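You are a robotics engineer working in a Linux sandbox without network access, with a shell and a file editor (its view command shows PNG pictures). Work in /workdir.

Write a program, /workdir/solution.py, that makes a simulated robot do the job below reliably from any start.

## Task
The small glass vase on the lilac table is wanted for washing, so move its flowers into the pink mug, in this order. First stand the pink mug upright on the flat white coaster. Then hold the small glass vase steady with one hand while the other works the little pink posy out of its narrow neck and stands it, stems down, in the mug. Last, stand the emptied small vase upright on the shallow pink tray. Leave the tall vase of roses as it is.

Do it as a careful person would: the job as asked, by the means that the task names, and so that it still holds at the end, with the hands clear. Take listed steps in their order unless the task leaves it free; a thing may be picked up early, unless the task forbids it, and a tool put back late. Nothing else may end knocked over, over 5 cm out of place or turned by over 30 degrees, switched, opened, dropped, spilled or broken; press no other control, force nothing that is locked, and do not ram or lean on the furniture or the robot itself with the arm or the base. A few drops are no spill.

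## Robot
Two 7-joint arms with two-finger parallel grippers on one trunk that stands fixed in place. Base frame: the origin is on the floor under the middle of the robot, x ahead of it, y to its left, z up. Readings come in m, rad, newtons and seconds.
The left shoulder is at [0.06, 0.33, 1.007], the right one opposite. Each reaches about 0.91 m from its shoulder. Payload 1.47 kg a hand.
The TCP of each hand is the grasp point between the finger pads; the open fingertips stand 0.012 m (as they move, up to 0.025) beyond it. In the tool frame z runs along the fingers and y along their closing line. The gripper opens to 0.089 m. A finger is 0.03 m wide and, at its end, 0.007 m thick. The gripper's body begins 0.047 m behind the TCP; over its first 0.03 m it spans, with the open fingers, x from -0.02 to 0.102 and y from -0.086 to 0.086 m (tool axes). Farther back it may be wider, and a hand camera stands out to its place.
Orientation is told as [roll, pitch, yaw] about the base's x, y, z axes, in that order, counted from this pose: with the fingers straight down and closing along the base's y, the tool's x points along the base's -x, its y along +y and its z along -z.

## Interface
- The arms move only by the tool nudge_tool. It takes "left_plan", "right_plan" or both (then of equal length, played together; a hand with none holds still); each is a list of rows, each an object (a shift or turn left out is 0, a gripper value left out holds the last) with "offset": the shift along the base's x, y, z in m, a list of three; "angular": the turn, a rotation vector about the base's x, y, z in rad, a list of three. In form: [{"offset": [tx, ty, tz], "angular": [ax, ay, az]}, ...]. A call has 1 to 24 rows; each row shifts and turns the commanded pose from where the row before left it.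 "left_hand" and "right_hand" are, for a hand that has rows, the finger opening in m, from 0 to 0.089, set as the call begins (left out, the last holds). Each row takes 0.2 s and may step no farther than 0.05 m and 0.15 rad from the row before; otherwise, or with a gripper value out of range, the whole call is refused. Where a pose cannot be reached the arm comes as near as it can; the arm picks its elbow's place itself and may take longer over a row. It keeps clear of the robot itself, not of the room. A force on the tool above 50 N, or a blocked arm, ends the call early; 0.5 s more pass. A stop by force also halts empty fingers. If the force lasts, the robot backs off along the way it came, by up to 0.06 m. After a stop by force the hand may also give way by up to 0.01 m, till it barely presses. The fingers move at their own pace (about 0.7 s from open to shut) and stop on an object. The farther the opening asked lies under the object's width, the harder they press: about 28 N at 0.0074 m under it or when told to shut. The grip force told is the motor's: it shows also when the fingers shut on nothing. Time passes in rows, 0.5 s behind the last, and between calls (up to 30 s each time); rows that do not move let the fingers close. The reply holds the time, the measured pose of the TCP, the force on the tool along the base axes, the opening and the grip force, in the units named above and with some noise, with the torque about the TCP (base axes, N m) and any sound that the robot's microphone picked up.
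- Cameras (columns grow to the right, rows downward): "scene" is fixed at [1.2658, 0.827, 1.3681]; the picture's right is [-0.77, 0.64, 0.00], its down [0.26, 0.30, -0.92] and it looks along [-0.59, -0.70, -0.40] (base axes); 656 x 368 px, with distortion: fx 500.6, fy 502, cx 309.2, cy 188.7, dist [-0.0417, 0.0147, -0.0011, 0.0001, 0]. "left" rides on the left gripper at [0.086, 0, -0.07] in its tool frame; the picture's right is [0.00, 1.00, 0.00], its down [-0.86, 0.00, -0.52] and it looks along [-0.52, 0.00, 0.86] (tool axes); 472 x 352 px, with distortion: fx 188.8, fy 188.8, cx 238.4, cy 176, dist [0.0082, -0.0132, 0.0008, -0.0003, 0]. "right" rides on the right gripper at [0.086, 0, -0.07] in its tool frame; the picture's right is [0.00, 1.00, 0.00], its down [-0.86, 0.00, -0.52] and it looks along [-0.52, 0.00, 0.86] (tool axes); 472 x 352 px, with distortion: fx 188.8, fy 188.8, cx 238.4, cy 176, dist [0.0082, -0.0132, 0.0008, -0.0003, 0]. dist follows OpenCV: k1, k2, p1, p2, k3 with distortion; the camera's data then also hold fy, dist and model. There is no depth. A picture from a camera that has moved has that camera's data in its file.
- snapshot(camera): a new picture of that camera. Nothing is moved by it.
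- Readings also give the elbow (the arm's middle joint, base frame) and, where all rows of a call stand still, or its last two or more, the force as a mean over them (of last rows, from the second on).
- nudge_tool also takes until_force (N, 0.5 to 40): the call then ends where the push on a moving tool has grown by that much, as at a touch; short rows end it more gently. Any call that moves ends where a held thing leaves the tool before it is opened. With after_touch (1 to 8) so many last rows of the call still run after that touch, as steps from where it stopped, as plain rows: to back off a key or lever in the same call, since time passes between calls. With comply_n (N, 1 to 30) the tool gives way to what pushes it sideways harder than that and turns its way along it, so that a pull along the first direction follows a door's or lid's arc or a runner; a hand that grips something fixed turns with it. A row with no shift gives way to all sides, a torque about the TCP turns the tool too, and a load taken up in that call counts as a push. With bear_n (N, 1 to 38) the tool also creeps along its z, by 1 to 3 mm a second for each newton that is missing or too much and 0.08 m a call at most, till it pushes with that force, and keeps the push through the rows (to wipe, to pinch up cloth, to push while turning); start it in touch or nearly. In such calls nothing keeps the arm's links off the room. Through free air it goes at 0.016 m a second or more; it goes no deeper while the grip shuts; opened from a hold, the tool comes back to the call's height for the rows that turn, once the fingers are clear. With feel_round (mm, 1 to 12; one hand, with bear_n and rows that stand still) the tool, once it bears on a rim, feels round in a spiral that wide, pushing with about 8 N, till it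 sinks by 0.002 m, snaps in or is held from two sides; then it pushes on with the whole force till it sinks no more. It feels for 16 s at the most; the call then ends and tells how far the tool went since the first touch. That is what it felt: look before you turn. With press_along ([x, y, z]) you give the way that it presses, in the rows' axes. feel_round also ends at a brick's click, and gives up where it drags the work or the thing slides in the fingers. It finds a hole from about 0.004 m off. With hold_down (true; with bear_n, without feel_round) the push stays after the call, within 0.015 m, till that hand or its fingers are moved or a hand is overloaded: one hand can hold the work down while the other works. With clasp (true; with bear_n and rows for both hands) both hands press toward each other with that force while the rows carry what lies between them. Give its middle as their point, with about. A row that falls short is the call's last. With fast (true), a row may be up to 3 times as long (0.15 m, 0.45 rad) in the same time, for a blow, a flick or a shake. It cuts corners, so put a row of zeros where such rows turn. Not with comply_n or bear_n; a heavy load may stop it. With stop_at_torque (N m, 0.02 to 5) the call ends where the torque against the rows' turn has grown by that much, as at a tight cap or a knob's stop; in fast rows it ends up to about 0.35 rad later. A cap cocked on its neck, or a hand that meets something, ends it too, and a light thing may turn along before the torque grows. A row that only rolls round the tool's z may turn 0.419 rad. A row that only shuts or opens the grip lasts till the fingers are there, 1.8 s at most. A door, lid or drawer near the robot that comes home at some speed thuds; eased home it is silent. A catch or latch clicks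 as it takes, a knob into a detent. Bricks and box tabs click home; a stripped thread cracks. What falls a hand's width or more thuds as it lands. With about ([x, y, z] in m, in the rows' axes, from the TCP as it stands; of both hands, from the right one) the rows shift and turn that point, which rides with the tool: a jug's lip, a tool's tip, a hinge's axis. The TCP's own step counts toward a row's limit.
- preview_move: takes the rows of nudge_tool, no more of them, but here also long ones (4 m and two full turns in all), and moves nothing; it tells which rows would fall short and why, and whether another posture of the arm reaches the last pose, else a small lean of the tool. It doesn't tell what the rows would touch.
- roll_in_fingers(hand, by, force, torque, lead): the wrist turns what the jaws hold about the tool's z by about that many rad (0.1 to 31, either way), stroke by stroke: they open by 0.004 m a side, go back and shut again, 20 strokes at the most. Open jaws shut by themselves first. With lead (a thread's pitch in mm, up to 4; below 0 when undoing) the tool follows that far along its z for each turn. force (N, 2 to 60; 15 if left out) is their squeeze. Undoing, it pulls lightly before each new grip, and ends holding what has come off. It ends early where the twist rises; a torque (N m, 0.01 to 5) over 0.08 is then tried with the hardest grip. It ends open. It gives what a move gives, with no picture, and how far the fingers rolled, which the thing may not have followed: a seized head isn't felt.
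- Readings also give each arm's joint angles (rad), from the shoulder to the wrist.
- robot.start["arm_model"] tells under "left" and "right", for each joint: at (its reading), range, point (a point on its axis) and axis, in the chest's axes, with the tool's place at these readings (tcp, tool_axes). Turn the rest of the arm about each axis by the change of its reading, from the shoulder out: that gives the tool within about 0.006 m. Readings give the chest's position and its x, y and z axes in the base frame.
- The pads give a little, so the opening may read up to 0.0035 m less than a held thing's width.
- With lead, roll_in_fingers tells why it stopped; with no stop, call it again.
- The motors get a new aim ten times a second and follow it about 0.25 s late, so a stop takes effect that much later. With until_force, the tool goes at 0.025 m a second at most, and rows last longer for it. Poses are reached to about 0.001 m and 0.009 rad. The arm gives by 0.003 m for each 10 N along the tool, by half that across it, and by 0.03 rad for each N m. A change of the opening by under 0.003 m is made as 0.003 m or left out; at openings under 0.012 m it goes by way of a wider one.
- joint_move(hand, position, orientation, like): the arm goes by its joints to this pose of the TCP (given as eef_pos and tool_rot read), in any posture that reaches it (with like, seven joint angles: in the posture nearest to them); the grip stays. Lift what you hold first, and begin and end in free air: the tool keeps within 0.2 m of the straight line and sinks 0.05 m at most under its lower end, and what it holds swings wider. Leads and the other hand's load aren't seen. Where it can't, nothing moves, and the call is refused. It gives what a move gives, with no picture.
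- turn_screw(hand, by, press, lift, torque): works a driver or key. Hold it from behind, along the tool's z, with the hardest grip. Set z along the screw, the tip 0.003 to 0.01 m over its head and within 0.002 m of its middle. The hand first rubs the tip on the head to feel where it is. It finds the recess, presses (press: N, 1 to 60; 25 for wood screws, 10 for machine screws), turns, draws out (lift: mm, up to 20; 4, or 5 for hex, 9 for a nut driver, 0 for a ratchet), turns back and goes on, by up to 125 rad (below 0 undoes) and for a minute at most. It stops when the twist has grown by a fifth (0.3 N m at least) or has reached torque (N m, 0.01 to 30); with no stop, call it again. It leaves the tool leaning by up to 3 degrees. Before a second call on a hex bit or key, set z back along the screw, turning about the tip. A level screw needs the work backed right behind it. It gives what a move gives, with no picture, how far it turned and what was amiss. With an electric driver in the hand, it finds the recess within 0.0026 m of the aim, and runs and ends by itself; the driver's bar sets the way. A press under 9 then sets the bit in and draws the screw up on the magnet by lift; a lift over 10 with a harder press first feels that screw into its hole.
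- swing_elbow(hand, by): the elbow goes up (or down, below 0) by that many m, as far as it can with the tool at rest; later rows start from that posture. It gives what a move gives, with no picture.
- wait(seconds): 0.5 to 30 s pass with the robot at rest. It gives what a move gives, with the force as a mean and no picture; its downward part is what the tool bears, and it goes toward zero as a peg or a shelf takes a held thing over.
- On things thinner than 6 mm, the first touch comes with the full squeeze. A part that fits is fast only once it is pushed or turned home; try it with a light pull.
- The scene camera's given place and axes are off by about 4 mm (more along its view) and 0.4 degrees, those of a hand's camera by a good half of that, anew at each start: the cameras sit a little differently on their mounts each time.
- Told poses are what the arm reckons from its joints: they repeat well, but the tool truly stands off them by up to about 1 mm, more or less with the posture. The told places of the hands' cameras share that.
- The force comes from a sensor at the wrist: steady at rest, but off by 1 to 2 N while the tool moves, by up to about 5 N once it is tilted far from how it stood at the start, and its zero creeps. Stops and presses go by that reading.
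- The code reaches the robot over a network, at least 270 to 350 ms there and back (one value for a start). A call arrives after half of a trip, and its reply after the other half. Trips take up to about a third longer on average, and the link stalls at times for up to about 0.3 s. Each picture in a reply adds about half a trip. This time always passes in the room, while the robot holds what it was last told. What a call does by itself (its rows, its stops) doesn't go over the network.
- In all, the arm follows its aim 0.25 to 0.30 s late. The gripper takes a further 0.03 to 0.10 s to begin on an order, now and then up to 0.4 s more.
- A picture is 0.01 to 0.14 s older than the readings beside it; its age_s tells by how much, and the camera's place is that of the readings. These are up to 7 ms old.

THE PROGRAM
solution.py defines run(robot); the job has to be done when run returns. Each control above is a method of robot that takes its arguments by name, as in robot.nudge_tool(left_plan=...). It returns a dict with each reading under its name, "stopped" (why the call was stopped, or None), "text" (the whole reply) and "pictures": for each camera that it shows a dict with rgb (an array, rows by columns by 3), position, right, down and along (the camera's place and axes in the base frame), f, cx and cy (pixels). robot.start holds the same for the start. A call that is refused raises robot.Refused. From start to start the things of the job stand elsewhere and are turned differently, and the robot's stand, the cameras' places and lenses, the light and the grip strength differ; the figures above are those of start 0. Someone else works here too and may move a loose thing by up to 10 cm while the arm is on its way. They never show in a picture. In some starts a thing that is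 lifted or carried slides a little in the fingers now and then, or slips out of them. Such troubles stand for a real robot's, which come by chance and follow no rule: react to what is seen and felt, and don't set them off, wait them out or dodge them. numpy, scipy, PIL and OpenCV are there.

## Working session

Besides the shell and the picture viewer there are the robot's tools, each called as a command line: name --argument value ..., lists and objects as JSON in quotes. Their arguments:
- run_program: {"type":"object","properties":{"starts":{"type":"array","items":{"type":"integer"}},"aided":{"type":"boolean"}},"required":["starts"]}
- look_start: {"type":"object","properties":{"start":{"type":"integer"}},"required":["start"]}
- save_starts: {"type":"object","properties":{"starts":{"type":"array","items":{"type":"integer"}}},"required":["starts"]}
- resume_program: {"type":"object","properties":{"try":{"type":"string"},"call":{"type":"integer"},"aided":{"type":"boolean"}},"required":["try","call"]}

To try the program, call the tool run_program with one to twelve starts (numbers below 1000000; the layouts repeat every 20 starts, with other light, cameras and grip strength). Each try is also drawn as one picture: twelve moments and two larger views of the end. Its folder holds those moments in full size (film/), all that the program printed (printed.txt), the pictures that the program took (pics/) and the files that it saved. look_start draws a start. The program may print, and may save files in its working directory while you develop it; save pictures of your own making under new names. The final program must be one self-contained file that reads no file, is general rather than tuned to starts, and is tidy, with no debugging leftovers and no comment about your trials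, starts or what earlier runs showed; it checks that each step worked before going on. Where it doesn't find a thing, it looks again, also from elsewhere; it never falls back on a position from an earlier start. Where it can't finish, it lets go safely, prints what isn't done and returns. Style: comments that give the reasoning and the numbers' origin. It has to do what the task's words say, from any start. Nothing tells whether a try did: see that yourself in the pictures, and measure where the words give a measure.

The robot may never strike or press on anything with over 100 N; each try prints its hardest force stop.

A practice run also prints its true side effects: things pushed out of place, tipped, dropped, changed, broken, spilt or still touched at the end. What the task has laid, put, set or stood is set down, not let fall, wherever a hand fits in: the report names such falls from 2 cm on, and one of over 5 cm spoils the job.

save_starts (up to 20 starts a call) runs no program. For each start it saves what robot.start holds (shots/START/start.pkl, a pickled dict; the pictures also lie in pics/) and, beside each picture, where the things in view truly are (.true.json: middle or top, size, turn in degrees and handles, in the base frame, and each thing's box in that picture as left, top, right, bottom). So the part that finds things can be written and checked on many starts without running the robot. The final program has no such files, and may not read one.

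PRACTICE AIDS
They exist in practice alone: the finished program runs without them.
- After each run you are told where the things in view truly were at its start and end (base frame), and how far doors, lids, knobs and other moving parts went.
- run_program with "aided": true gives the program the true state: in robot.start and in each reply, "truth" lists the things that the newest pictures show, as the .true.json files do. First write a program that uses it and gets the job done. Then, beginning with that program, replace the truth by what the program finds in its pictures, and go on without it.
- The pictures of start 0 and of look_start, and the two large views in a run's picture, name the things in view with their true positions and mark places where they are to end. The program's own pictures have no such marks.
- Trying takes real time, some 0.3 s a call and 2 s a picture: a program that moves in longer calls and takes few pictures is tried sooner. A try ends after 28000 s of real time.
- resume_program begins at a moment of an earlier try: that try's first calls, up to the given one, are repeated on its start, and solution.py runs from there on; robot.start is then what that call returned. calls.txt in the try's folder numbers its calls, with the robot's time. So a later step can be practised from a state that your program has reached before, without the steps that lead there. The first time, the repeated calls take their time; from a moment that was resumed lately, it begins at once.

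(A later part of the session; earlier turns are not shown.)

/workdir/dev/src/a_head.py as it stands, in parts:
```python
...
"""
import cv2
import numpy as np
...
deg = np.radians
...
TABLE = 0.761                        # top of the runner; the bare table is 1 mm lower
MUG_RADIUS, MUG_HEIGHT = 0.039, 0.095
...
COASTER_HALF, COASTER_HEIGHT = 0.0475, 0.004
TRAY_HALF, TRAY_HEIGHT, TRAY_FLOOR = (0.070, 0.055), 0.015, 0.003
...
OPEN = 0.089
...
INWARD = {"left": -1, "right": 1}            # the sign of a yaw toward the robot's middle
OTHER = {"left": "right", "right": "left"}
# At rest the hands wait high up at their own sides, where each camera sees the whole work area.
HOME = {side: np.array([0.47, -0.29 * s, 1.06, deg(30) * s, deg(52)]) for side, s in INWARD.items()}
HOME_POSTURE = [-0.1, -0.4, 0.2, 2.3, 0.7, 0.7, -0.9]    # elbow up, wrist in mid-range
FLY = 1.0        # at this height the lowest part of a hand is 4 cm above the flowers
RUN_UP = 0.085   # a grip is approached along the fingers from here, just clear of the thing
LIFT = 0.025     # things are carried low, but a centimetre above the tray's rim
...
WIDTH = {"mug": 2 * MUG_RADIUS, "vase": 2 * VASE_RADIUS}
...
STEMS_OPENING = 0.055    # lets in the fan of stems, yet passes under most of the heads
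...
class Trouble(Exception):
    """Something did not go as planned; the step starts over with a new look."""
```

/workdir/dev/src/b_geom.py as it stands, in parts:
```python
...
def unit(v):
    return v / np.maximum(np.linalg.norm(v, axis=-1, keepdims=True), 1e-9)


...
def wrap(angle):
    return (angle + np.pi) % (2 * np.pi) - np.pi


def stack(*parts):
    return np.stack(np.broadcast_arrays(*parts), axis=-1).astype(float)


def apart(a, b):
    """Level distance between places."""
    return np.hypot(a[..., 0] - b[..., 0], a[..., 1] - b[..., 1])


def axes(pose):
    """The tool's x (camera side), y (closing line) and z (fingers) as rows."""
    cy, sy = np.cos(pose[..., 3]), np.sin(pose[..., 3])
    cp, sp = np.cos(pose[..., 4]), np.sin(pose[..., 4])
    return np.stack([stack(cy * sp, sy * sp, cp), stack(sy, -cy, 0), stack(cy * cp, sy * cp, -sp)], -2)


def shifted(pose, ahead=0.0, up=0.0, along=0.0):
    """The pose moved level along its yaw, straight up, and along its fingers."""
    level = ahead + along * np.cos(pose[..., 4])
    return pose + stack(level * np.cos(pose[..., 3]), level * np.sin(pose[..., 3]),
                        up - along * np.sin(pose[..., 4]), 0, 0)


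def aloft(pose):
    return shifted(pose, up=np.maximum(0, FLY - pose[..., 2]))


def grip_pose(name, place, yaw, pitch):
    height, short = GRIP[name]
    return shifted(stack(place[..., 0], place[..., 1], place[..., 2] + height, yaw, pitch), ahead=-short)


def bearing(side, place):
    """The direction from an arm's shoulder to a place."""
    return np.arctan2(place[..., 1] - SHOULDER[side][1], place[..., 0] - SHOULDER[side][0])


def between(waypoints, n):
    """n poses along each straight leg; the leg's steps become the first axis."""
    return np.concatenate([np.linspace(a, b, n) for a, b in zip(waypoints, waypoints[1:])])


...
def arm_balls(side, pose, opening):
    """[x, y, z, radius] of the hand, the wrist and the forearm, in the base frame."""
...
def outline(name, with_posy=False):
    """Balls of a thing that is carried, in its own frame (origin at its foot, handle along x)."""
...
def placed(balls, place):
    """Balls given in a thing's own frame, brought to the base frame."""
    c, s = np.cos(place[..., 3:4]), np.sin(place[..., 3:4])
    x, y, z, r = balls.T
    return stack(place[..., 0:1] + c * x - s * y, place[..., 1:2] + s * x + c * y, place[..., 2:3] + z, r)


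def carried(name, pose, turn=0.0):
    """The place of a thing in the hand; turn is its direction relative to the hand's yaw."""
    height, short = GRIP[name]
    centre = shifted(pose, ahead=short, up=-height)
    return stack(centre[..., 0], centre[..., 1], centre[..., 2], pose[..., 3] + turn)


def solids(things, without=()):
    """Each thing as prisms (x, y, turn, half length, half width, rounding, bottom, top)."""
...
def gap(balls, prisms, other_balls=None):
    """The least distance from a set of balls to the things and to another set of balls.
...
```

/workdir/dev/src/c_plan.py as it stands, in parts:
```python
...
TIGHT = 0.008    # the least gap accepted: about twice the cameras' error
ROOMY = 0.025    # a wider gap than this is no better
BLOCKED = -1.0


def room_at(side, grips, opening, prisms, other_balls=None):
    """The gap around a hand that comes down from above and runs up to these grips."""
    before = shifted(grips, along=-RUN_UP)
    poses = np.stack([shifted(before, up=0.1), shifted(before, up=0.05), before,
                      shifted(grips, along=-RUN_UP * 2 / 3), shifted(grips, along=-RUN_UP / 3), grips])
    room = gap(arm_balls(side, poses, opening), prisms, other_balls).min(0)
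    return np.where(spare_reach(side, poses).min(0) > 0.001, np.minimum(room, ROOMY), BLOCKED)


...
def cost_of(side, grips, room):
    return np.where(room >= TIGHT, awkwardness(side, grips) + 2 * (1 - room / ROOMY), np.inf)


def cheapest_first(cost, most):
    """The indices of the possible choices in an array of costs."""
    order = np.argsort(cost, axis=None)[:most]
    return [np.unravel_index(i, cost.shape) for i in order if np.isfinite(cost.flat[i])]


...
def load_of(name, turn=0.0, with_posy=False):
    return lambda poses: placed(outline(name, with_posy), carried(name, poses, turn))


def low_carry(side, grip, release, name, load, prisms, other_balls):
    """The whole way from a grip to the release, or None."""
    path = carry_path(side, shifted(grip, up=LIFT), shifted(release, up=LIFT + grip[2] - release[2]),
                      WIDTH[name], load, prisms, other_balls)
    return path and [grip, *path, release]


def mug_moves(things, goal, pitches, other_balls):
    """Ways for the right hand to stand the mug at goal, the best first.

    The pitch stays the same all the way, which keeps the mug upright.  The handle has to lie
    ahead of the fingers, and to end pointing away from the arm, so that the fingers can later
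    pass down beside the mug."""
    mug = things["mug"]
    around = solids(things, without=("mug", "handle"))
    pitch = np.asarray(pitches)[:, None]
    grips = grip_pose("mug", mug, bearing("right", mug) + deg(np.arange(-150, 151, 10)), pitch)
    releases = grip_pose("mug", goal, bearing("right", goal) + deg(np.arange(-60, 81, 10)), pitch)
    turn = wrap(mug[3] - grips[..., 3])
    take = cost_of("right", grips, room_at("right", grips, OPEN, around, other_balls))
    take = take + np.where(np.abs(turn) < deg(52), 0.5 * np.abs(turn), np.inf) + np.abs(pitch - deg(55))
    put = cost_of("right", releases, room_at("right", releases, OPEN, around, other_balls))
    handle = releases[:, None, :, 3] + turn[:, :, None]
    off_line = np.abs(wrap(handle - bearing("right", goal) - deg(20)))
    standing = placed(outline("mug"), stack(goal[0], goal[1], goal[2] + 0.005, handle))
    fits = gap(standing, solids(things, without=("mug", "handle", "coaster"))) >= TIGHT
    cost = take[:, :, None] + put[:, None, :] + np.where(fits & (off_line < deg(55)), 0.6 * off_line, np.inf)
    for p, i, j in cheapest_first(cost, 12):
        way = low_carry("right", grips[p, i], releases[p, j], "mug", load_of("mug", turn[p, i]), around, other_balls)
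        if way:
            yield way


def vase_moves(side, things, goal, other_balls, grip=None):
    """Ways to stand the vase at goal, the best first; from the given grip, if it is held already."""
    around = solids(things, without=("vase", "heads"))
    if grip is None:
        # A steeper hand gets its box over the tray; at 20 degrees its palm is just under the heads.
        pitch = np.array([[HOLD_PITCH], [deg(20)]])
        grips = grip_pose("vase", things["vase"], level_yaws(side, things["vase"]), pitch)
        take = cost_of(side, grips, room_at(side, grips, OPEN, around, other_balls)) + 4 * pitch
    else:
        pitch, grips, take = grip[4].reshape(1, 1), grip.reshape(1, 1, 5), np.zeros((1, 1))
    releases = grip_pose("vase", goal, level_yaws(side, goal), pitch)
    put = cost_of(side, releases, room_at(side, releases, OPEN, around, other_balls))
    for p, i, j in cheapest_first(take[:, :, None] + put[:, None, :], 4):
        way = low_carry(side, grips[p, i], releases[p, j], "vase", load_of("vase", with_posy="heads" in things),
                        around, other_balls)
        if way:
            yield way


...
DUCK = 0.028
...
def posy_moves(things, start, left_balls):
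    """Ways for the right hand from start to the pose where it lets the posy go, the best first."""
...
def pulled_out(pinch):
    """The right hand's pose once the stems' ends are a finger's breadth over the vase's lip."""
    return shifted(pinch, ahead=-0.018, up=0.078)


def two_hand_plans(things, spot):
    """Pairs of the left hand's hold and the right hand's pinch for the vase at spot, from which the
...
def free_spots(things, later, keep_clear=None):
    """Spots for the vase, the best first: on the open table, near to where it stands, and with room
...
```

```bash
cd /workdir/dev; python3 - <<'E'
import re
p='src/b_geom.py';s=open(p).read()
s=s.replace('''def aloft(pose):
    return shifted(pose, up=np.maximum(0, FLY - pose[..., 2]))
''','''def aloft(pose):
    """The pose raised clear of the flowers.  A level hand hangs lower under its TCP than a steep one."""
    height = FLY - 0.04 * np.minimum(1, pose[..., 4] / deg(45))
    return shifted(pose, up=np.maximum(0, height - pose[..., 2]))
''')
open(p,'w').write(s)
p='src/c_plan.py';s=open(p).read()
s=s.replace('''    poses = np.stack([shifted(before, up=0.1), shifted(before, up=0.05), before,
                      shifted(grips, along=-RUN_UP * 2 / 3), shifted(grips, along=-RUN_UP / 3), grips])
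''','''    poses = np.concatenate([np.linspace(aloft(before), before, 4)[:-1], np.linspace(before, grips, 4)])
''')
a=s.index('def mug_moves');b=s.index('def vase_moves')
s=s[:a]+'''def handle_off_line(place, handle):
    """How far a mug's handle is from pointing away from the right hand when that comes level."""
    return np.abs(wrap(handle - bearing("right", place) - deg(20)))


def mug_moves(side, things, goal, other_balls, grip=None):
    """Ways to stand the mug at goal, the best first; from the given grip, if it is held already.

    The pitch stays the same all the way, which keeps the mug upright.  The handle has to lie
    ahead of the fingers, and to end pointing away from the right arm, so that those fingers can
    later pass down beside the mug."""
    mug = things["mug"]
    around = solids(things, without=("mug", "handle"))
    if grip is None:
        pitch = deg(np.arange(30, 76, 5))[:, None]
        grips = grip_pose("mug", mug, bearing(side, mug) + INWARD[side] * deg(np.arange(-100, 141, 10)), pitch)
        aside = np.abs(wrap(mug[3] - grips[..., 3]))
        take = (cost_of(side, grips, room_at(side, grips, OPEN, around, other_balls))
                + np.where(aside < HANDLE_ASIDE, 0.5 * aside, np.inf) + np.abs(pitch - deg(55)))
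    else:
        pitch, grips, take = grip[4].reshape(1, 1), grip.reshape(1, 1, 5), np.zeros((1, 1))
    turn = wrap(mug[3] - grips[..., 3])
    releases = grip_pose("mug", goal, bearing(side, goal) + INWARD[side] * deg(np.arange(-70, 81, 10)), pitch)
    put = cost_of(side, releases, room_at(side, releases, OPEN, around, other_balls))
    handle = releases[:, None, :, 3] + turn[:, :, None]
    off_line = handle_off_line(goal, handle)
    standing = placed(outline("mug"), stack(goal[0], goal[1], goal[2] + 0.005, handle))
    fits = gap(standing, solids(things, without=("mug", "handle", "coaster"))) >= TIGHT
    cost = take[:, :, None] + put[:, None, :] + np.where(fits & (off_line < HANDLE_ASIDE), 0.6 * off_line, np.inf)
    for p, i, j in cheapest_first(cost, 12):
        way = low_carry(side, grips[p, i], releases[p, j], "mug", load_of("mug", turn[p, i]), around, other_balls)
        if way:
            yield way


'''+s[b:]
s=s.replace("BLOCKED = -1.0\n","BLOCKED = -1.0\nHANDLE_ASIDE = deg(54)   # up to this far off the fingers' direction the mug's handle misses them by 2 cm\n")
open(p,'w').write(s)
E
cat > src/d_arms.py <<'E'
# ---------------------------------------------------------------------------------------------
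# Moving the arms
# ---------------------------------------------------------------------------------------------

# The length of a row, which lasts 0.2 s.
BRISK, STEADY, CAREFUL, CREEP = 0.04, 0.015, 0.006, 0.002
FINGERS_DOWN = np.diag([-1.0, 1.0, -1.0])    # the tool's axes where its orientation reads zero


def subdivided(waypoints, step):
    """Evenly spaced poses along the legs.  A turn of 3 rad counts as a metre, and no row may turn
    by more than 0.15 rad."""
    poses = []
    for a, b in zip(waypoints, waypoints[1:]):
        length, turn = np.linalg.norm(b[:3] - a[:3]), np.linalg.norm(b[3:] - a[3:])
        rows = max(1, length / step, turn / min(0.11, 6 * step))
        poses += list(np.linspace(a, b, int(np.ceil(rows)) + 1)[1:])
    return poses


class Arms:
    """The robot's controls in terms of five-number poses, and its newest readings."""

    def __init__(self, robot):
        self.robot = robot
        self.readings = dict(robot.start)

    def call(self, control, **arguments):
        reply = getattr(self.robot, control)(**arguments)
        self.readings.update(reply)
        return reply

    def frame(self, side):
        """The TCP and the tool's axes (as rows)."""
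        rotation = Rotation.from_euler("xyz", self.readings[f"{side}_tool_rot"]).as_matrix()
        return np.array(self.readings[f"{side}_eef_pos"]), (rotation @ FINGERS_DOWN).T

    def pose(self, side):
        position, (x, y, z) = self.frame(side)
        yaw = HOME[side][3] + wrap(np.arctan2(y[0], -y[1]) - HOME[side][3])
        return np.array([*position, yaw, np.arctan2(-z[2], x[2])])

    def opening(self, side):
        return self.readings[f"{side}_opening"]

    def balls(self, side):
        return arm_balls(side, self.pose(side), self.opening(side))

    def rows(self, side, poses):
        frames = [self.frame(side)] + [(pose[:3], axes(pose)) for pose in poses]
        return [{"offset": (b - a).tolist(), "angular": Rotation.from_matrix(to.T @ fro).as_rotvec().tolist()}
                for (a, fro), (b, to) in zip(frames, frames[1:])]

    def can_follow(self, side, waypoints):
        """Ask the robot whether the arm can pass through these poses.  A preview takes 24 rows, so
        the spare ones go to the legs that turn most."""
        points = [self.pose(side), *waypoints]
        turns = np.linalg.norm(np.diff(points, axis=0)[:, 3:], axis=1) + 0.01
        counts = 1 + np.floor((24 - len(waypoints)) * turns / turns.sum()).astype(int)
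        poses = np.concatenate([np.linspace(a, b, n + 1)[1:] for a, b, n in zip(points, points[1:], counts)])
        reply = self.robot.preview_move(**{f"{side}_plan": self.rows(side, poses)})
        return not reply.get(f"{side} hand would fall short")

    def send(self, side, poses, opening=None, touch=None):
        """Play the poses, 24 to a call.  Gives the reason for an early stop, or None."""
        for first in range(0, len(poses), 24):
            arguments = {f"{side}_plan": self.rows(side, poses[first:first + 24])}
            if opening is not None:
                arguments[f"{side}_hand"] = float(opening)
            if touch:
                arguments["until_force"] = touch
            stopped = self.call("nudge_tool", **arguments)["stopped"]
            if stopped:
                return stopped
        return None

    def move(self, side, waypoints, step, opening=None, touch=None):
        """Go through the waypoints, and make sure of having got there."""
        stopped = self.send(side, subdivided([self.pose(side), *waypoints], step), opening, touch)
        miss = self.pose(side) - waypoints[-1]
        if np.linalg.norm(miss[:3]) > 0.006 or np.linalg.norm(miss[3:]) > deg(4):
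            raise Trouble(f"the {side} hand did not get where it was sent ({stopped or 'out of reach'})")

    def lower_until_touch(self, side, pose):
        """Creep toward the pose; tells whether something was felt.  4 N is twice the sensor's
        error on the move."""
        return bool(self.send(side, subdivided([self.pose(side), pose], CREEP), touch=4.0))

    def fingers(self, side, opening):
        """Set the fingers, and give the opening at which they came to rest."""
        self.call("nudge_tool", **{f"{side}_plan": [{"offset": [0, 0, 0]}] * 3, f"{side}_hand": float(opening)})
        return self.opening(side)

    def unfold(self, side):
        """Go home by the joints, which also restores the posture that the plans count on."""
        rotation = Rotation.from_matrix(axes(HOME[side]).T @ FINGERS_DOWN)
        self.call("joint_move", hand=side, position=HOME[side][:3].tolist(),
                  orientation=rotation.as_euler("xyz").tolist(), like=HOME_POSTURE)


E
cat > src/f_job.py <<'E'
# ---------------------------------------------------------------------------------------------
# The job
# ---------------------------------------------------------------------------------------------

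MOVED = 0.015        # a thing that is found this far from where it was needs a new plan
SQUEEZE = 0.008      # the fingers are asked this far under a thing's width: the full grip


def on_coaster(things):
    return things["coaster"] + [0, 0, COASTER_HEIGHT, 0]


def on_tray(things):
    return things["tray"] + [0, 0, TRAY_FLOOR, 0]


def mug_is_placed(things):
    """The mug's foot is 8 mm narrower all round than the coaster."""
    return apart(things["mug"], things["coaster"]) < 0.009


def posy_is_placed(things):
    return apart(things["heads"], things["mug"]) < MUG_RADIUS + 0.02 and things["heads"][2] > TABLE + MUG_HEIGHT


def vase_is_placed(things):
    return apart(things["vase"], things["tray"]) < 0.02


STEPS = {"the pink mug is not on the coaster": mug_is_placed,
         "the posy is not in the mug": posy_is_placed,
         "the small vase is not on the tray": vase_is_placed}


def whole_route(way):
    """A way from grip to release, with the hand's coming and going."""
    before, after = shifted(way[0], along=-RUN_UP), shifted(way[-1], along=-RUN_UP)
    return [aloft(before), before, *way, after, aloft(after)]


class Job:
    def __init__(self, robot):
        self.arms = Arms(robot)
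        self.eyes = Eyes(self.arms)
        self.things = {}
        self.held = {}         # side: the name of what it holds
        self.way_back = {}     # side: the poses that lead back to where it took that

    def look(self):
        self.things = self.eyes.look(self.held)
        return self.things

    def first_possible(self, side, ways):
        return next((way for way in ways if self.arms.can_follow(side, whole_route(way))), None)

    def other_balls(self, side):
        return self.arms.balls(OTHER[side])

    # ----- What one hand does with one thing -----

    def approach(self, side, name, grip, opening, ignore):
        """Come down behind the grip and run up to it.  From above, and again at the start of the
        run-up, the hand looks whether all is still as planned, and corrects its aim."""
        thing = "vase" if name == "stems" else name
        planned = self.things[thing]
        for high in (True, False):
            before = shifted(grip, along=-RUN_UP)
            self.arms.move(side, [aloft(before) if high else before], BRISK if high else STEADY, opening)
            things = self.look()
            grip = grip_pose(name, things[thing], grip[3], grip[4])
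            if apart(things[thing], planned) > MOVED or abs(wrap(things[thing][3] - planned[3])) > deg(15):
                raise Trouble(f"the {thing} has been moved")
            if room_at(side, grip, opening, solids(things, without=ignore)) < TIGHT / 3:
                raise Trouble(f"something is in the {side} hand's way")
        return grip

    def take(self, side, name, grip):
        ignore = ("mug", "handle") if name == "mug" else ("vase", "heads")
        grip = self.approach(side, name, grip, OPEN, ignore)
        self.arms.move(side, [shifted(grip, along=-0.8 * RUN_UP), grip], CAREFUL, touch=6.0)
        if abs(self.arms.fingers(side, WIDTH[name] - SQUEEZE) - WIDTH[name]) > 0.005:
            raise Trouble(f"the {side} hand did not get hold of the {name}")
        self.held[side], self.way_back[side] = name, [grip]
        return grip

    def check_grip(self, side):
        """Empty fingers go on to the opening that was asked of them."""
        name = self.held[side]
        if self.arms.opening(side) < (0.004 if name == "stems" else WIDTH[name] - SQUEEZE + 0.002):
            del self.held[side]
            raise Trouble(f"the {name} slipped from the {side} hand")

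    def carry(self, side, waypoints, step=STEADY):
        for pose in waypoints:
            self.way_back[side].insert(0, self.arms.pose(side))
            try:
                self.arms.move(side, [pose], step)
            finally:
                self.check_grip(side)

    def set_down(self, side, release):
        """Lower the load by touch, since it may have slid in the fingers, then let go and back off."""
        self.arms.move(side, [shifted(release, up=self.arms.pose(side)[2] - release[2])], CAREFUL)
        self.arms.lower_until_touch(side, shifted(release, up=-0.004))
        self.let_go(side)

    def let_go(self, side):
        self.arms.fingers(side, OPEN)
        self.held.pop(side, None)
        self.arms.move(side, [shifted(self.arms.pose(side), up=0.002, along=-RUN_UP)], CAREFUL)

    def go_home(self, side):
        self.arms.move(side, [aloft(self.arms.pose(side)), HOME[side]], BRISK)
        self.arms.unfold(side)

    def deliver(self, side, moves, goal_of, way):
        """Carry what the hand holds to its goal.  Over the goal it looks once more."""
        name = self.held[side]
        goal = goal_of(self.things)
        for _ in range(4):
            self.carry(side, way[1:-1])
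            now = goal_of(self.look())
            if apart(now, goal) < MOVED:
                self.set_down(side, grip_pose(name, now, way[-1][3], way[-1][4]))
                return self.go_home(side)
            goal = now
            grip = shifted(self.arms.pose(side), up=-LIFT)
            way = next(moves(side, self.things, goal, self.other_balls(side), grip), None)
            if way is None:
                break
        raise Trouble(f"there is no way to the {name}'s place")

    def transfer(self, side, name, moves, goal_of, way):
        grip = self.take(side, name, way[0])
        self.deliver(side, moves, goal_of, [grip, shifted(grip, up=LIFT), *way[2:]])

    # ----- The steps -----

    def put_vase_aside(self, spots):
        for spot in spots:
            for side in ("left", "right"):
                way = self.first_possible(side, vase_moves(side, self.things, spot, self.other_balls(side)))
                if way:
                    return self.transfer(side, "vase", vase_moves, lambda things: spot, way)
        raise Trouble("there is no free spot for the vase")

    def move_mug(self):
        """Straight onto the coaster if a hand can; else a turn on the spot brings the handle round.
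        Where only the flowers are in the way of either, they are put aside first."""
        things, mug = self.things, self.things["mug"]
        bare = {name: place for name, place in things.items() if name not in ("vase", "heads")}
        goals = [on_coaster] + [lambda things: mug] * int(handle_off_line(mug, mug[3]) > HANDLE_ASIDE)
        for goal_of, obstacles, side in product(goals, (things, bare), ("right", "left")):
            way = self.first_possible(side, mug_moves(side, obstacles, goal_of(things), self.other_balls(side)))
            if way and obstacles is things:
                return self.transfer(side, "mug", mug_moves, goal_of, way)
            if way:
                turn = mug[3] - way[0][3]
                poses = between(whole_route(way)[1:-1], 5)
                swept = np.concatenate([arm_balls(side, poses, OPEN), load_of("mug", turn)(poses)], -2).reshape(-1, 4)
                low = swept[:, 2] - swept[:, 3] < FLY - 0.06
                later = {**things, "mug": carried("mug", way[-1], turn)}
                return self.put_vase_aside(free_spots(things, later, swept[low]))
        raise Trouble("no hand can bring the mug to the coaster")

    def move_posy(self):
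        for hold, pinch, way in two_hand_plans(self.things, self.things["vase"]):
            if (self.arms.can_follow("left", whole_route([hold]))
                    and self.arms.can_follow("right", whole_route([pinch, *way]))):
                break
        else:
            return self.put_vase_aside(free_spots(self.things, self.things))
        self.take("left", "vase", hold)
        self.pull_posy_out(pinch)
        self.stand_posy_in_mug()
        if not posy_is_placed(self.look()):
            raise Trouble("the posy did not stay in the mug")
        way = next(vase_moves("left", self.things, on_tray(self.things), self.other_balls("left"),
                              self.arms.pose("left")), None)
        if way is None:
            raise Trouble("the vase has to be gripped anew to reach the tray")
        self.deliver("left", vase_moves, on_tray, way)

    def pull_posy_out(self, pinch):
        pinch = self.approach("right", "stems", pinch, STEMS_OPENING, ("vase", "heads"))
        # The fingers come in a little low, under the heads, and rise over the vase's lip to shut.
        low = shifted(pinch, up=-0.005)
        self.arms.move("right", [shifted(low, along=-0.8 * RUN_UP), low, pinch], CAREFUL)
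        if self.arms.fingers("right", 0.0) < 0.008:
            raise Trouble("the right hand missed the stems")
        self.held["right"], self.way_back["right"] = "stems", [pinch]
        # Shutting tips the posy forward.  Drawn back against the vase's neck, it comes upright again.
        self.carry("right", [shifted(pinch, ahead=-0.018, up=0.004)], CREEP * 1.5)
        self.carry("right", [pulled_out(pinch)], CAREFUL)

    def stand_posy_in_mug(self):
        for _ in range(4):
            mug = self.look()["mug"]
            start = shifted(self.arms.pose("right"), ahead=-0.01, up=0.03)
            way = next(posy_moves(self.things, start, self.arms.balls("left")), None)
            if way is None:
                break
            self.carry("right", way[:-1])
            now = self.look()["mug"]
            if apart(now, mug) < MOVED:
                release = way[-1] + [*(now - mug)[:2], 0, 0, 0]
                self.carry("right", [shifted(release, up=way[-2][2] - release[2]), release], CAREFUL)
                for opening in (self.arms.opening("right") + 0.012, 0.065, OPEN):
                    self.arms.fingers("right", opening)
                del self.held["right"]
                ducked = shifted(release, up=-DUCK)
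                self.arms.move("right", [ducked, shifted(ducked, along=-RUN_UP)], CAREFUL)
                return self.go_home("right")
        raise Trouble("there is no way to the mug")

    def move_vase(self):
        for side in ("left", "right"):
            ways = vase_moves(side, self.things, on_tray(self.things), self.other_balls(side))
            way = self.first_possible(side, ways)
            if way:
                return self.transfer(side, "vase", vase_moves, on_tray, way)
        raise Trouble("no hand can bring the vase to the tray")

    def withdraw(self):
        """Put back what the hands hold, and bring them home."""
        for side in ("right", "left"):
            if side in self.held:
                *way, grip = self.way_back[side]
                self.arms.move(side, way or [grip], STEADY)
                self.set_down(side, grip)
            elif self.arms.pose(side)[2] < FLY - 0.05:
                self.let_go(side)
            self.go_home(side)


def run(robot):
    job = Job(robot)
    for side in HOME:
        job.arms.unfold(side)
    undone = list(STEPS)
    for _ in range(14):
        try:
            things = job.look()
            undone = [complaint for complaint, is_done in STEPS.items() if not is_done(things)]
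            if not undone:
                return print("Done: the posy stands in the mug on the coaster, the vase on the tray.")
            if not mug_is_placed(things):
                job.move_mug()
            elif not posy_is_placed(things):
                job.move_posy()
            else:
                job.move_vase()
        except Trouble as trouble:
            print(f"Starting over: {trouble}.")
            job.withdraw()
    print("Not done:", "; ".join(undone))
E
sed -i 's/^import cv2$/from itertools import product\n\nimport cv2/' src/a_head.py
cat > src/y_log.py <<'E'

# ---- dev logging ----
import pickle,sys,traceback
LOG=open('log.txt','w');TH={};LOOKS=[]
def note(*a):print(*a,file=LOG,flush=True)
def brief(t):
    return '[%s] y%d t%d'%(' '.join('%.0f'%(1000*v) for v in t['centre']),t['yaw'],t['tilt'])
SHORT={'mug':'mug','coaster':'coa','small glass vase':'vase','pink posy':'posy','nib drying tray':'tray'}
LASTP={}
def absorb(rep):
    out=''
    for t in rep.get('truth') or []:
        TH[t['name']]=t
        if t['name'] in SHORT:
            b=brief(t)
            o=LASTP.get(t['name'])
            if o is None or np.abs(np.array(o['centre'])-t['centre']).max()>0.0015 or abs(o['tilt']-t['tilt'])>1 or abs(o['yaw']-t['yaw'])>3:
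                out+=' %s%s'%(SHORT[t['name']],b);LASTP[t['name']]=t
    return out
_call=Arms.call;NC=[0]
def call(self,control,**a):
    rep=_call(self,control,**a);NC[0]+=1
    ch=absorb(rep)
    if control=='snapshot':
        if ch:note('   snap',ch)
        return rep
    side=a.get('hand') or ('left' if 'left_plan' in a else 'right')
    p=self.pose(side);fr=[f.name for f in traceback.extract_stack()[:-1] if f.name not in('call','send','run','<module>')][-3:]
    note('%d %.0fs %s %s (%.0f %.0f %.0f y%.0f p%.0f) o%.0f F%s%s%s'%(NC[0],rep['clock'],'/'.join(fr),side[0],*(1000*p[:3]),*np.degrees(p[3:]),1000*self.opening(side),
        np.round(rep[side+'_force']).astype(int).tolist(),' STOP:'+rep['stopped'][:90] if rep['stopped'] else '',ch))
    return rep
Arms.call=call
_can=Arms.can_follow
def can(self,side,w):
    r=_can(self,side,w)
    if not r:note('preview refuses',side,' '.join('(%.2f %.2f %.2f y%.0f p%.0f)'%(*p[:3],*np.degrees(p[3:])) for p in w[2:-2]))
    return r
Arms.can_follow=can
_run=run
def run(robot):
    note('start',absorb(robot.start))
    global print
    import builtins
    def print(*a,**k):
        builtins.print(*a,**k)
        if 'file' not in k:builtins.print('##',*a,file=LOG,flush=True)
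    try:_run(robot)
    finally:pickle.dump(LOOKS,open('looks.pkl','wb'))
E
cat > src/e_stub.py <<'E'
def true_things(th):
    T={}
    t=th['mug'];a=deg(t['yaw']);T['mug']=np.array([t['centre'][0]-.019*np.cos(a),t['centre'][1]-.019*np.sin(a),TABLE,a])
    for n,k in (('coaster','coaster'),('tray','nib drying tray'),('vase','small glass vase')):
        T[n]=np.array([*th[k]['centre'][:2],TABLE,deg(th[k]['yaw']) if n!='vase' else 0])
    if apart(T['mug'],T['coaster'])<0.03:T['mug'][2]+=COASTER_HEIGHT
    t=th['pink posy'];c=np.array(t['centre'])
    T['heads']=np.array([c[0],c[1],c[2]+0.04*np.cos(deg(t['tilt'])),0])
    if apart(T['heads'],T['vase'])<0.03 and t['tilt']>5:
        T['heads'][:2]+=unit(c[:2]-T['vase'][:2])*0.04*np.sin(deg(t['tilt']))
    return T
class Eyes:
    def __init__(self,arms):self.arms=arms
    def look(self,held):
        pics={c:self.arms.call('snapshot',camera=c)['pictures'][c] for c in('scene','left','right')}
        r={k:v for k,v in self.arms.readings.items() if k not in('pictures','text','truth','arm_model')}
        LOOKS.append(dict(pics=pics,readings=r,held=dict(held),truth=dict(TH),where=[f.name for f in traceback.extract_stack()][-4:-2]))
        note('look',len(LOOKS)-1)
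        return true_things(TH)


E
cat > build.py <<'E'
import sys
parts={'stub':'a_head b_geom c_plan d_arms e_stub f_job y_log','log':'a_head b_geom c_plan d_arms e_eyes f_job y_log z_eyelog','final':'a_head b_geom c_plan d_arms e_eyes f_job'}[sys.argv[1]].split()
open('/workdir/solution.py','w').write(''.join(open(f'/workdir/dev/src/{n}.py').read() for n in parts))
E
python3 build.py stub; python3 -c "import ast;ast.parse(open('/workdir/solution.py').read())"
```

```text
(no output)
```

run_program --starts '[3]' --aided true

```text
start 3: the program ran to its end; ended at 204 s after 156 calls; force stops 0; side effects: coaster was pushed out of place; picture: runs/011_start3/film.png
truly, at the start (base frame, m): mug middle [0.503, -0.165, 0.809], turned 151.0 degrees; coaster middle [0.821, -0.059, 0.763], turned 99.0 degrees; small glass vase middle [0.75, 0.04, 0.795], turned -90.0 degrees; pink posy middle [0.75, 0.034, 0.835], turned -90.0 degrees; staff mug top [0.519, -0.174, 0.768], turned 151.0 degrees; nib drying tray middle [0.65, 0.22, 0.768], turned -90.0 degrees
truly, at the end (base frame, m): mug middle [0.945, 0.105, 0.812], turned 91.0 degrees; coaster middle [0.942, 0.077, 0.763], turned 118.0 degrees; small glass vase middle [0.749, 0.036, 0.795], turned -88.0 degrees; pink posy middle [0.736, 0.022, 0.835], turned -137.0 degrees; staff mug top [0.945, 0.087, 0.772], turned 91.0 degrees; nib drying tray middle [0.65, 0.22, 0.768], turned -90.0 degrees
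Starting over: there is no way to the mug.
Starting over: there is no free spot for the vase.
Starting over: there is no free spot for the vase.
Starting over: there is no free spot for the vase.
Starting over: there is no free spot for the vase.
Starting over: there is no free spot for the vase.
Starting over: there is no free spot for the vase.
Starting over: no hand can bring the mug to the coaster.
Starting over: no hand can bring the mug to the coaster.
Starting over: no hand can bring the mug to the coaster.
Starting over: no hand can bring the mug to the coaster.
Starting over: no hand can bring the mug to the coaster.
Starting over: no hand can bring the mug to the coaster.
Not done: the pink mug is not on the coaster; the posy is not in the mug; the small vase is not on the tray
```

```bash
cd /workdir; grep -v '^look' runs/011_start3/log.txt | cut -c1-260 | head -70
```

```text
start  mug[503 -165 809] y151 t1 coa[821 -59 763] y99 t0 vase[750 40 795] y-90 t0 posy[750 34 835] y-90 t0 tray[650 220 768] y-90 t1
1 3s _run_module_as_main/_run_code/unfold l (470 290 1060 y-30 p52) o89 F[0, 0, 0]
2 6s _run_module_as_main/_run_code/unfold r (470 -290 1060 y30 p52) o89 F[-1, 0, 0]
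6 13s take/approach/move r (573 -207 960 y148 p45) o89 F[1, 1, -2]
10 16s take/approach/move r (573 -206 893 y149 p45) o89 F[1, 1, -2]
14 21s transfer/take/move r (523 -176 834 y149 p45) o89 F[1, 1, -2]
15 23s transfer/take/fingers r (523 -176 834 y148 p45) o78 F[1, 1, -2]
16 24s deliver/carry/move r (522 -176 859 y149 p45) o78 F[1, 1, -5] mug[501 -165 833] y151 t1
17 29s deliver/carry/move r (610 -159 858 y60 p45) o78 F[-1, 0, -3] mug[621 -139 833] y62 t1
18 33s deliver/carry/move r (819 -61 859 y60 p45) o78 F[-1, 0, -3] mug[830 -41 834] y62 t1
22 35s deliver/set_down/move r (820 -63 860 y60 p45) o78 F[-1, 0, -3]
23 39s deliver/set_down/lower_until_touch r (821 -60 838 y60 p45) o78 F[-1, 0, -1] STOP:stopped in row 14 (right hand): the force on the tool changed by as much as was asked; the mug[832 -41 813] y62 t0
24 41s set_down/let_go/fingers r (820 -61 838 y60 p45) o88 F[-1, 0, 0] mug[831 -38 812] y62 t0 coa[821 -57 763] y99 t0
25 44s set_down/let_go/move r (790 -114 899 y59 p45) o88 F[-1, 0, -1] mug[834 -30 812] y62 t0 coa[824 -48 763] y100 t0
26 48s deliver/go_home/move r (469 -290 1059 y30 p52) o88 F[-1, -1, 0] mug[842 -24 812] y63 t0 coa[832 -43 763] y101 t0
27 49s deliver/go_home/unfold r (470 -290 1060 y30 p52) o88 F[-1, 0, 0] mug[845 -22 812] y64 t0 coa[836 -41 763] y102 t0
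   snap  mug[846 -20 812] y64 t0 coa[836 -39 763] y102 t0
31 55s take/approach/move l (746 129 990 y-87 p12) o89 F[-1, 0, 0] mug[849 -7 813] y63 t0 coa[839 -25 763] y101 t0
   snap  mug[849 -5 812] y63 t0 coa[839 -23 763] y100 t0
   snap  mug[849 -3 813] y63 t0
35 60s take/approach/move l (745 129 820 y-86 p12) o89 F[-1, 0, 1] mug[854 4 812] y62 t0 coa[844 -14 763] y100 t0
   snap  mug[855 6 813] y62 t0 coa[845 -12 763] y100 t0
39 66s move_posy/take/move l (749 47 801 y-87 p12) o89 F[-1, 0, 1] mug[862 19 812] y62 t0 coa[851 1 763] y99 t0
40 68s move_posy/take/fingers l (749 47 801 y-87 p12) o56 F[-1, 0, 1] mug[868 23 812] y62 t0 coa[858 5 763] y100 t0
41 72s pull_posy_out/approach/move r (692 -22 1000 y47 p-0) o54 F[-2, 0, -2] mug[871 32 812] y62 t0 coa[861 14 763] y100 t0
   snap  mug[870 34 812] y62 t0 coa[860 16 763] y99 t0
45 77s pull_posy_out/approach/move r (692 -22 846 y47 p-0) o54 F[-2, 0, -2] mug[875 45 812] y62 t0 coa[864 27 763] y99 t0
   snap  mug[877 47 813] y62 t0 coa[866 29 763] y99 t0
49 82s move_posy/pull_posy_out/move r (751 40 847 y47 p0) o54 F[-2, 0, -2] mug[884 57 812] y63 t0 coa[875 39 763] y100 t0 posy[757 47 841] y-124 t19
50 84s move_posy/pull_posy_out/fingers r (751 40 846 y47 p-0) o36 F[-1, 0, -2] mug[886 62 812] y63 t0 coa[876 44 763] y101 t0 posy[757 46 840] y-129 t21
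51 86s pull_posy_out/carry/move r (738 27 850 y47 p0) o35 F[-1, 0, -2] mug[889 68 813] y63 t0 coa[880 50 763] y101 t0 posy[748 38 841] y-130 t10
52 91s pull_posy_out/carry/move r (738 26 923 y47 p0) o33 F[-1, 0, -2] mug[893 81 812] y63 t0 coa[884 63 763] y101 t0 vase[750 36 801] y-87 t27 posy[752 35 913] y-132 t15
   snap  mug[893 83 812] y63 t0 coa[883 65 763] y101 t0
   snap  coa[883 67 763] y100 t0
## Starting over: there is no way to the mug.
56 95s _run_code/withdraw/move r (750 40 847 y47 p-0) o30 F[-5, -2, 0] mug[895 92 812] y63 t0 coa[886 74 763] y100 t0 vase[751 41 796] y-86 t5 posy[759 51 842] y-135 t26
57 96s withdraw/set_down/move r (750 40 847 y47 p-0) o30 F[-4, 0, 0] mug[898 93 812] y64 t0 coa[888 75 763] y101 t0
58 98s withdraw/set_down/lower_until_touch r (750 40 847 y47 p-0) o30 F[-2, 0, -1] STOP:stopped in row 3 (right hand): the force on the tool changed by as much as was asked; the  mug[902 95 813] y65 t0 coa[893 77 763] y102 t0
59 100s set_down/let_go/fingers r (750 40 848 y47 p0) o88 F[-2, 0, -2] mug[908 98 813] y66 t0 coa[900 80 763] y104 t0 posy[758 51 839] y-135 t25
60 104s set_down/let_go/move r (692 -21 852 y47 p0) o88 F[-1, 0, -2] mug[914 103 812] y66 t0 coa[905 84 763] y104 t0
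61 108s withdraw/go_home/move r (470 -289 1060 y30 p52) o88 F[-1, -1, 0] mug[915 108 812] y63 t0 coa[904 88 763] y98 t0
62 110s withdraw/go_home/unfold r (470 -289 1059 y30 p52) o88 F[-1, -1, 1] mug[917 110 812] y62 t0
63 111s _run_code/withdraw/move l (749 46 802 y-87 p12) o55 F[-1, 0, 0] coa[906 90 763] y95 t0 vase[750 39 797] y-86 t5 posy[757 49 839] y-135 t25
64 112s withdraw/set_down/move l (750 46 801 y-87 p12) o55 F[-1, 0, -1] mug[919 110 812] y62 t0
65 114s withdraw/set_down/lower_until_touch l (749 45 801 y-87 p12) o55 F[0, 0, 4] posy[757 47 839] y-135 t24
66 115s set_down/let_go/fingers l (750 45 798 y-87 p12) o89 F[-1, 0, 1] mug[921 110 812] y64 t0 coa[909 89 763] y97 t0 vase[749 36 795] y-88 t0 posy[736 22 835] y-137 t14
67 119s set_down/let_go/move l (745 128 818 y-87 p12) o89 F[-1, 0, 0] mug[924 109 812] y66 t0 coa[913 87 763] y98 t0
68 124s withdraw/go_home/move l (470 289 1060 y-30 p52) o89 F[0, 0, 0] mug[929 109 812] y70 t0 coa[919 85 763] y101 t0
69 125s withdraw/go_home/unfold l (470 289 1060 y-30 p52) o89 F[0, 0, 0]
## Starting over: there is no free spot for the vase.
73 129s withdraw/go_home/move r (470 -289 1060 y30 p52) o88 F[-1, 0, 1] mug[932 108 812] y72 t0 coa[922 85 763] y103 t0
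74 130s withdraw/go_home/unfold r (470 -290 1060 y30 p52) o88 F[-1, 0, 0]
75 131s withdraw/go_home/move l (470 290 1060 y-30 p52) o89 F[0, 0, 0] coa[924 84 763] y103 t0
76 132s withdraw/go_home/unfold l (470 290 1060 y-30 p52) o89 F[0, 0, 0] mug[934 108 812] y73 t0
## Starting over: there is no free spot for the vase.
80 136s withdraw/go_home/move r (470 -290 1060 y30 p52) o88 F[-1, 0, 0] mug[936 108 812] y75 t0 coa[927 83 763] y105 t0
81 137s withdraw/go_home/unfold r (470 -290 1060 y30 p52) o88 F[-1, 0, 0]
82 138s withdraw/go_home/move l (470 290 1060 y-30 p52) o89 F[0, 0, 0] mug[938 108 812] y76 t0 coa[929 83 763] y106 t0
83 139s withdraw/go_home/unfold l (470 290 1060 y-30 p52) o89 F[0, 0, 0]
## Starting over: there is no free spot for the vase.
87 143s withdraw/go_home/move r (470 -290 1060 y30 p52) o88 F[-1, 0, 0] mug[940 108 812] y78 t0 coa[932 81 763] y108 t0
88 144s withdraw/go_home/unfold r (470 -290 1060 y30 p52) o88 F[-1, 0, 0]
89 145s withdraw/go_home/move l (470 290 1060 y-30 p52) o89 F[0, 0, 0]
90 146s withdraw/go_home/unfold l (470 290 1060 y-30 p52) o89 F[0, 0, 0]
   snap  coa[934 81 763] y109 t0
## Starting over: there is no free spot for the vase.
94 150s withdraw/go_home/move r (470 -290 1060 y30 p52) o88 F[-1, 0, 0] mug[942 107 812] y82 t0 coa[936 80 763] y111 t0
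95 151s withdraw/go_home/unfold r (470 -290 1060 y30 p52) o88 F[-1, 0, 1]
96 152s withdraw/go_home/move l (470 290 1060 y-30 p52) o89 F[0, 0, 0]
97 153s withdraw/go_home/unfold l (470 290 1060 y-30 p52) o89 F[0, 0, 0]
```

View /workdir/runs/011_start3/film.png

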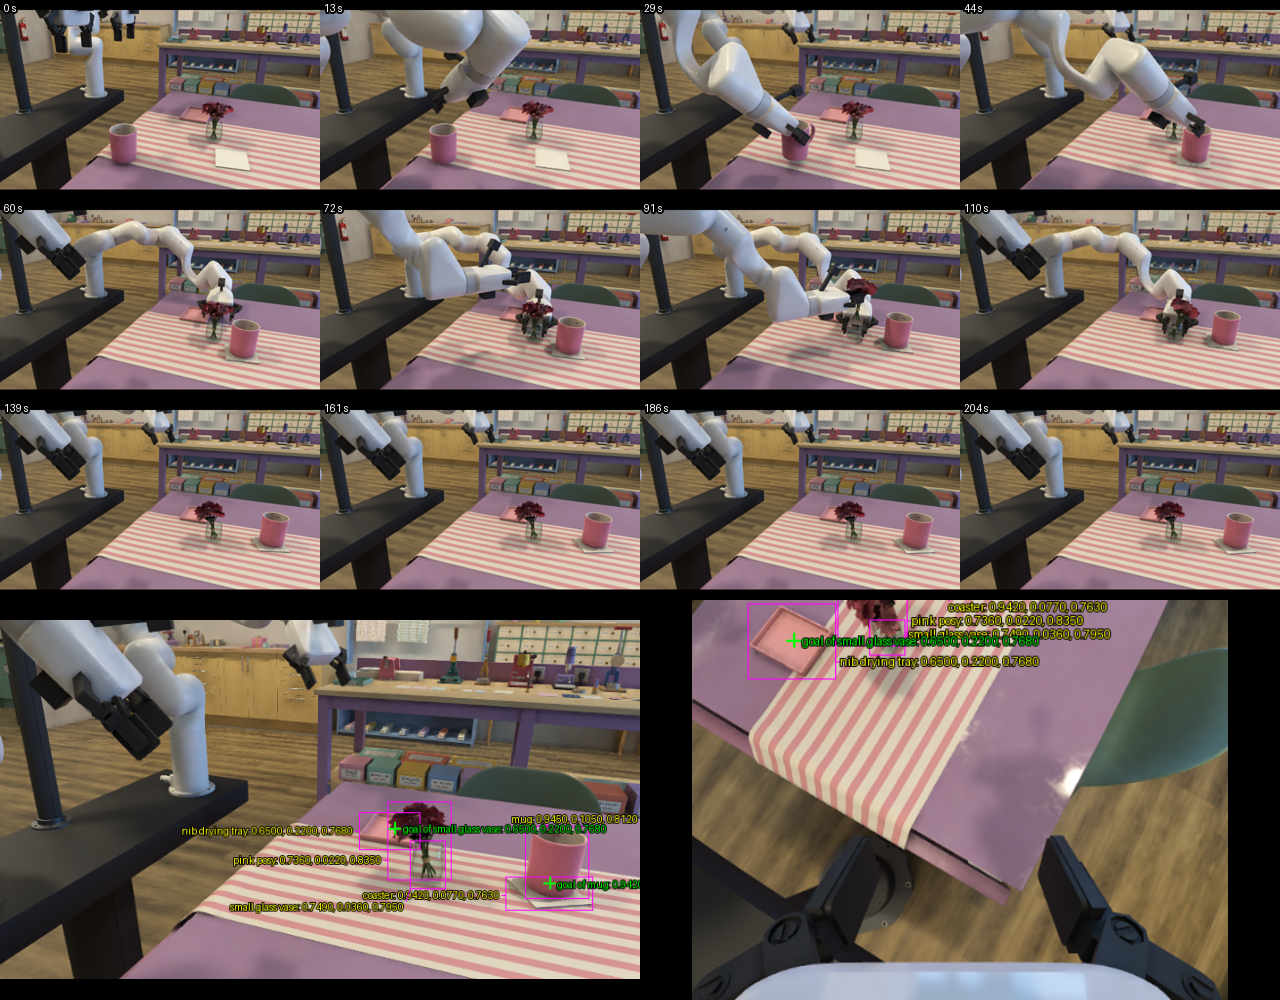

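```bash
cd /workdir/dev; cat > src/x_exp.py <<'E'

def _run(robot):
    job = Job(robot)
    for side in HOME:
        job.arms.unfold(side)
    for k in range(4):
        if mug_is_placed(job.look()):break
        try:job.move_mug()
        except Trouble as t:
            print(t);job.withdraw()
    def st():
        c=np.array(TH['coaster']['centre']);m=true_things(TH)['mug']
        return 'coa %s y%d mug-coa %s y%d t%d'%(np.round(c[:2]*1000),TH['coaster']['yaw'],np.round((m[:2]-c[:2])*1000),TH['mug']['yaw'],TH['mug']['tilt'])
    a=st()
    absorb(robot.wait(seconds=20));absorb(robot.snapshot(camera='scene'))
    print(a,'->',st())
E
python3 - <<'E'
s=open('build.py').read()
s=s.replace("parts={","parts={'exp':'a_head b_geom c_plan d_arms e_stub f_job y_log x_exp',")
open('build.py','w').write(s)
s=open('src/a_head.py').read()
s=s.replace("np.array([0.47, -0.29 * s, 1.06, deg(30) * s, deg(52)])","np.array([0.43, -0.27 * s, 1.04, deg(32) * s, deg(36)])")
open('src/a_head.py','w').write(s)
E
python3 build.py exp
```

```text
(no output)
```

run_program --starts '[0,1,3,5,7,9]' --aided true

```text
start 0: the program ran to its end; ended at 72 s after 32 calls; force stops 0; side effects: none; picture: runs/012_start0/film.png
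truly, at the start (base frame, m): mug middle [0.629, 0.008, 0.808], turned -119.0 degrees; coaster middle [0.608, -0.142, 0.763], turned -130.0 degrees; small glass vase middle [0.8, -0.01, 0.795], turned -90.0 degrees; pink posy middle [0.8, -0.016, 0.835], turned -90.0 degrees; staff mug top [0.638, 0.024, 0.768], turned -119.0 degrees; nib drying tray middle [0.7, 0.17, 0.768], turned -90.0 degrees
truly, at the end (base frame, m): mug middle [0.62, -0.153, 0.812], turned -25.0 degrees; coaster middle [0.595, -0.138, 0.763], turned -121.0 degrees; small glass vase middle [0.8, -0.01, 0.795], turned -90.0 degrees; pink posy middle [0.8, -0.016, 0.835], turned -90.0 degrees; staff mug top [0.603, -0.146, 0.772], turned -25.0 degrees; nib drying tray middle [0.7, 0.17, 0.768], turned -90.0 degrees
truly, parts that move: lilac table near leaf first support bar slides from 0 (shut) to 420 (open) mm: 0 at the start, 0 to 0 on the way, 0 at the end; lilac table near leaf second support bar slides from 0 (shut) to 420 (open) mm: 0 at the start, 0 to 0 on the way, 0 at the end
coa [ 598. -141.] y-121 mug-coa [ 6. -5.] y-23 t0 -> coa [ 595. -138.] y-121 mug-coa [ 8. -7.] y-25 t0

start 1: the program ran to its end; ended at 65 s after 32 calls; force stops 0; side effects: none; picture: runs/012_start1/film.png
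truly, at the start (base frame, m): mug middle [0.584, -0.262, 0.809], turned -1.0 degrees; coaster middle [0.709, -0.283, 0.764], turned -93.0 degrees; small glass vase middle [0.75, -0.06, 0.795], turned -90.0 degrees; pink posy middle [0.75, -0.066, 0.835], turned -90.0 degrees; staff mug top [0.566, -0.262, 0.768], turned -1.0 degrees; nib drying tray middle [0.65, 0.12, 0.768], turned -90.0 degrees
truly, at the end (base frame, m): mug middle [0.727, -0.276, 0.813], turned 23.0 degrees; coaster middle [0.711, -0.283, 0.763], turned -94.0 degrees; small glass vase middle [0.75, -0.06, 0.795], turned -90.0 degrees; pink posy middle [0.75, -0.066, 0.835], turned -90.0 degrees; staff mug top [0.71, -0.282, 0.772], turned 23.0 degrees; nib drying tray middle [0.65, 0.12, 0.768], turned -90.0 degrees
coa [ 711. -283.] y-94 mug-coa [-1. -1.] y24 t0 -> coa [ 711. -283.] y-94 mug-coa [-1. -0.] y23 t0

start 3: the program ran to its end; ended at 71 s after 33 calls; force stops 0; side effects: coaster was pushed out of place; picture: runs/012_start3/film.png
truly, at the start (base frame, m): mug middle [0.503, -0.165, 0.809], turned 151.0 degrees; coaster middle [0.821, -0.059, 0.763], turned 99.0 degrees; small glass vase middle [0.75, 0.04, 0.795], turned -90.0 degrees; pink posy middle [0.75, 0.034, 0.835], turned -90.0 degrees; staff mug top [0.519, -0.174, 0.768], turned 151.0 degrees; nib drying tray middle [0.65, 0.22, 0.768], turned -90.0 degrees
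truly, at the end (base frame, m): mug middle [0.87, 0.029, 0.812], turned 61.0 degrees; coaster middle [0.861, 0.011, 0.763], turned 98.0 degrees; small glass vase middle [0.75, 0.04, 0.795], turned -90.0 degrees; pink posy middle [0.75, 0.034, 0.835], turned -90.0 degrees; staff mug top [0.862, 0.013, 0.772], turned 61.0 degrees; nib drying tray middle [0.65, 0.22, 0.768], turned -90.0 degrees
coa [837. -38.] y100 mug-coa [0. 1.] y62 t0 -> coa [861.  11.] y98 mug-coa [-0.  0.] y61 t0

start 5: the program ran to its end; ended at 65 s after 32 calls; force stops 0; side effects: none; picture: runs/012_start5/film.png
truly, at the start (base frame, m): mug middle [0.499, -0.074, 0.808], turned 45.0 degrees; coaster middle [0.709, -0.182, 0.764], turned -93.0 degrees; small glass vase middle [0.75, 0.04, 0.795], turned -90.0 degrees; pink posy middle [0.75, 0.034, 0.835], turned -90.0 degrees; staff mug top [0.486, -0.087, 0.768], turned 45.0 degrees; nib drying tray middle [0.65, 0.22, 0.768], turned -90.0 degrees
truly, at the end (base frame, m): mug middle [0.726, -0.173, 0.813], turned 33.0 degrees; coaster middle [0.711, -0.183, 0.764], turned -97.0 degrees; small glass vase middle [0.75, 0.04, 0.795], turned -90.0 degrees; pink posy middle [0.75, 0.034, 0.835], turned -90.0 degrees; staff mug top [0.711, -0.183, 0.772], turned 33.0 degrees; nib drying tray middle [0.65, 0.22, 0.768], turned -90.0 degrees
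coa [ 711. -183.] y-97 mug-coa [-1. -1.] y34 t0 -> coa [ 711. -183.] y-98 mug-coa [-1. -0.] y33 t0

start 7: the program ran to its end; ended at 68 s after 32 calls; force stops 0; side effects: none; picture: runs/012_start7/film.png
truly, at the start (base frame, m): mug middle [0.551, -0.084, 0.808], turned 126.0 degrees; coaster middle [0.709, -0.182, 0.764], turned -92.0 degrees; small glass vase middle [0.75, 0.04, 0.795], turned -90.0 degrees; pink posy middle [0.75, 0.034, 0.835], turned -90.0 degrees; staff mug top [0.561, -0.098, 0.768], turned 126.0 degrees; nib drying tray middle [0.65, 0.22, 0.768], turned -90.0 degrees
truly, at the end (base frame, m): mug middle [0.727, -0.173, 0.813], turned 30.0 degrees; coaster middle [0.709, -0.182, 0.764], turned -96.0 degrees; small glass vase middle [0.75, 0.04, 0.795], turned -90.0 degrees; pink posy middle [0.75, 0.034, 0.835], turned -90.0 degrees; staff mug top [0.711, -0.181, 0.773], turned 30.0 degrees; nib drying tray middle [0.65, 0.22, 0.768], turned -90.0 degrees
coa [ 710. -182.] y-94 mug-coa [1. 0.] y31 t0 -> coa [ 709. -182.] y-96 mug-coa [ 1. -0.] y29 t0

start 9: the program ran to its end; ended at 77 s after 38 calls; force stops 0; side effects: coaster was pushed out of place; picture: runs/012_start9/film.png
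truly, at the start (base frame, m): mug middle [0.489, 0.081, 0.808], turned -68.0 degrees; coaster middle [0.809, -0.07, 0.763], turned 10.0 degrees; small glass vase middle [0.75, 0.04, 0.795], turned -90.0 degrees; pink posy middle [0.75, 0.034, 0.835], turned -90.0 degrees; staff mug top [0.482, 0.098, 0.768], turned -68.0 degrees; nib drying tray middle [0.65, 0.22, 0.768], turned -90.0 degrees
truly, at the end (base frame, m): mug middle [0.899, -0.076, 0.812], turned 5.0 degrees; coaster middle [0.881, -0.077, 0.763], turned 9.0 degrees; small glass vase middle [0.75, 0.04, 0.795], turned -90.0 degrees; pink posy middle [0.75, 0.034, 0.835], turned -90.0 degrees; staff mug top [0.881, -0.077, 0.772], turned 5.0 degrees; nib drying tray middle [0.65, 0.221, 0.768], turned -90.0 degrees
coa [840. -78.] y11 mug-coa [0. 0.] y6 t0 -> coa [881. -77.] y9 mug-coa [-1. -1.] y5 t0
```

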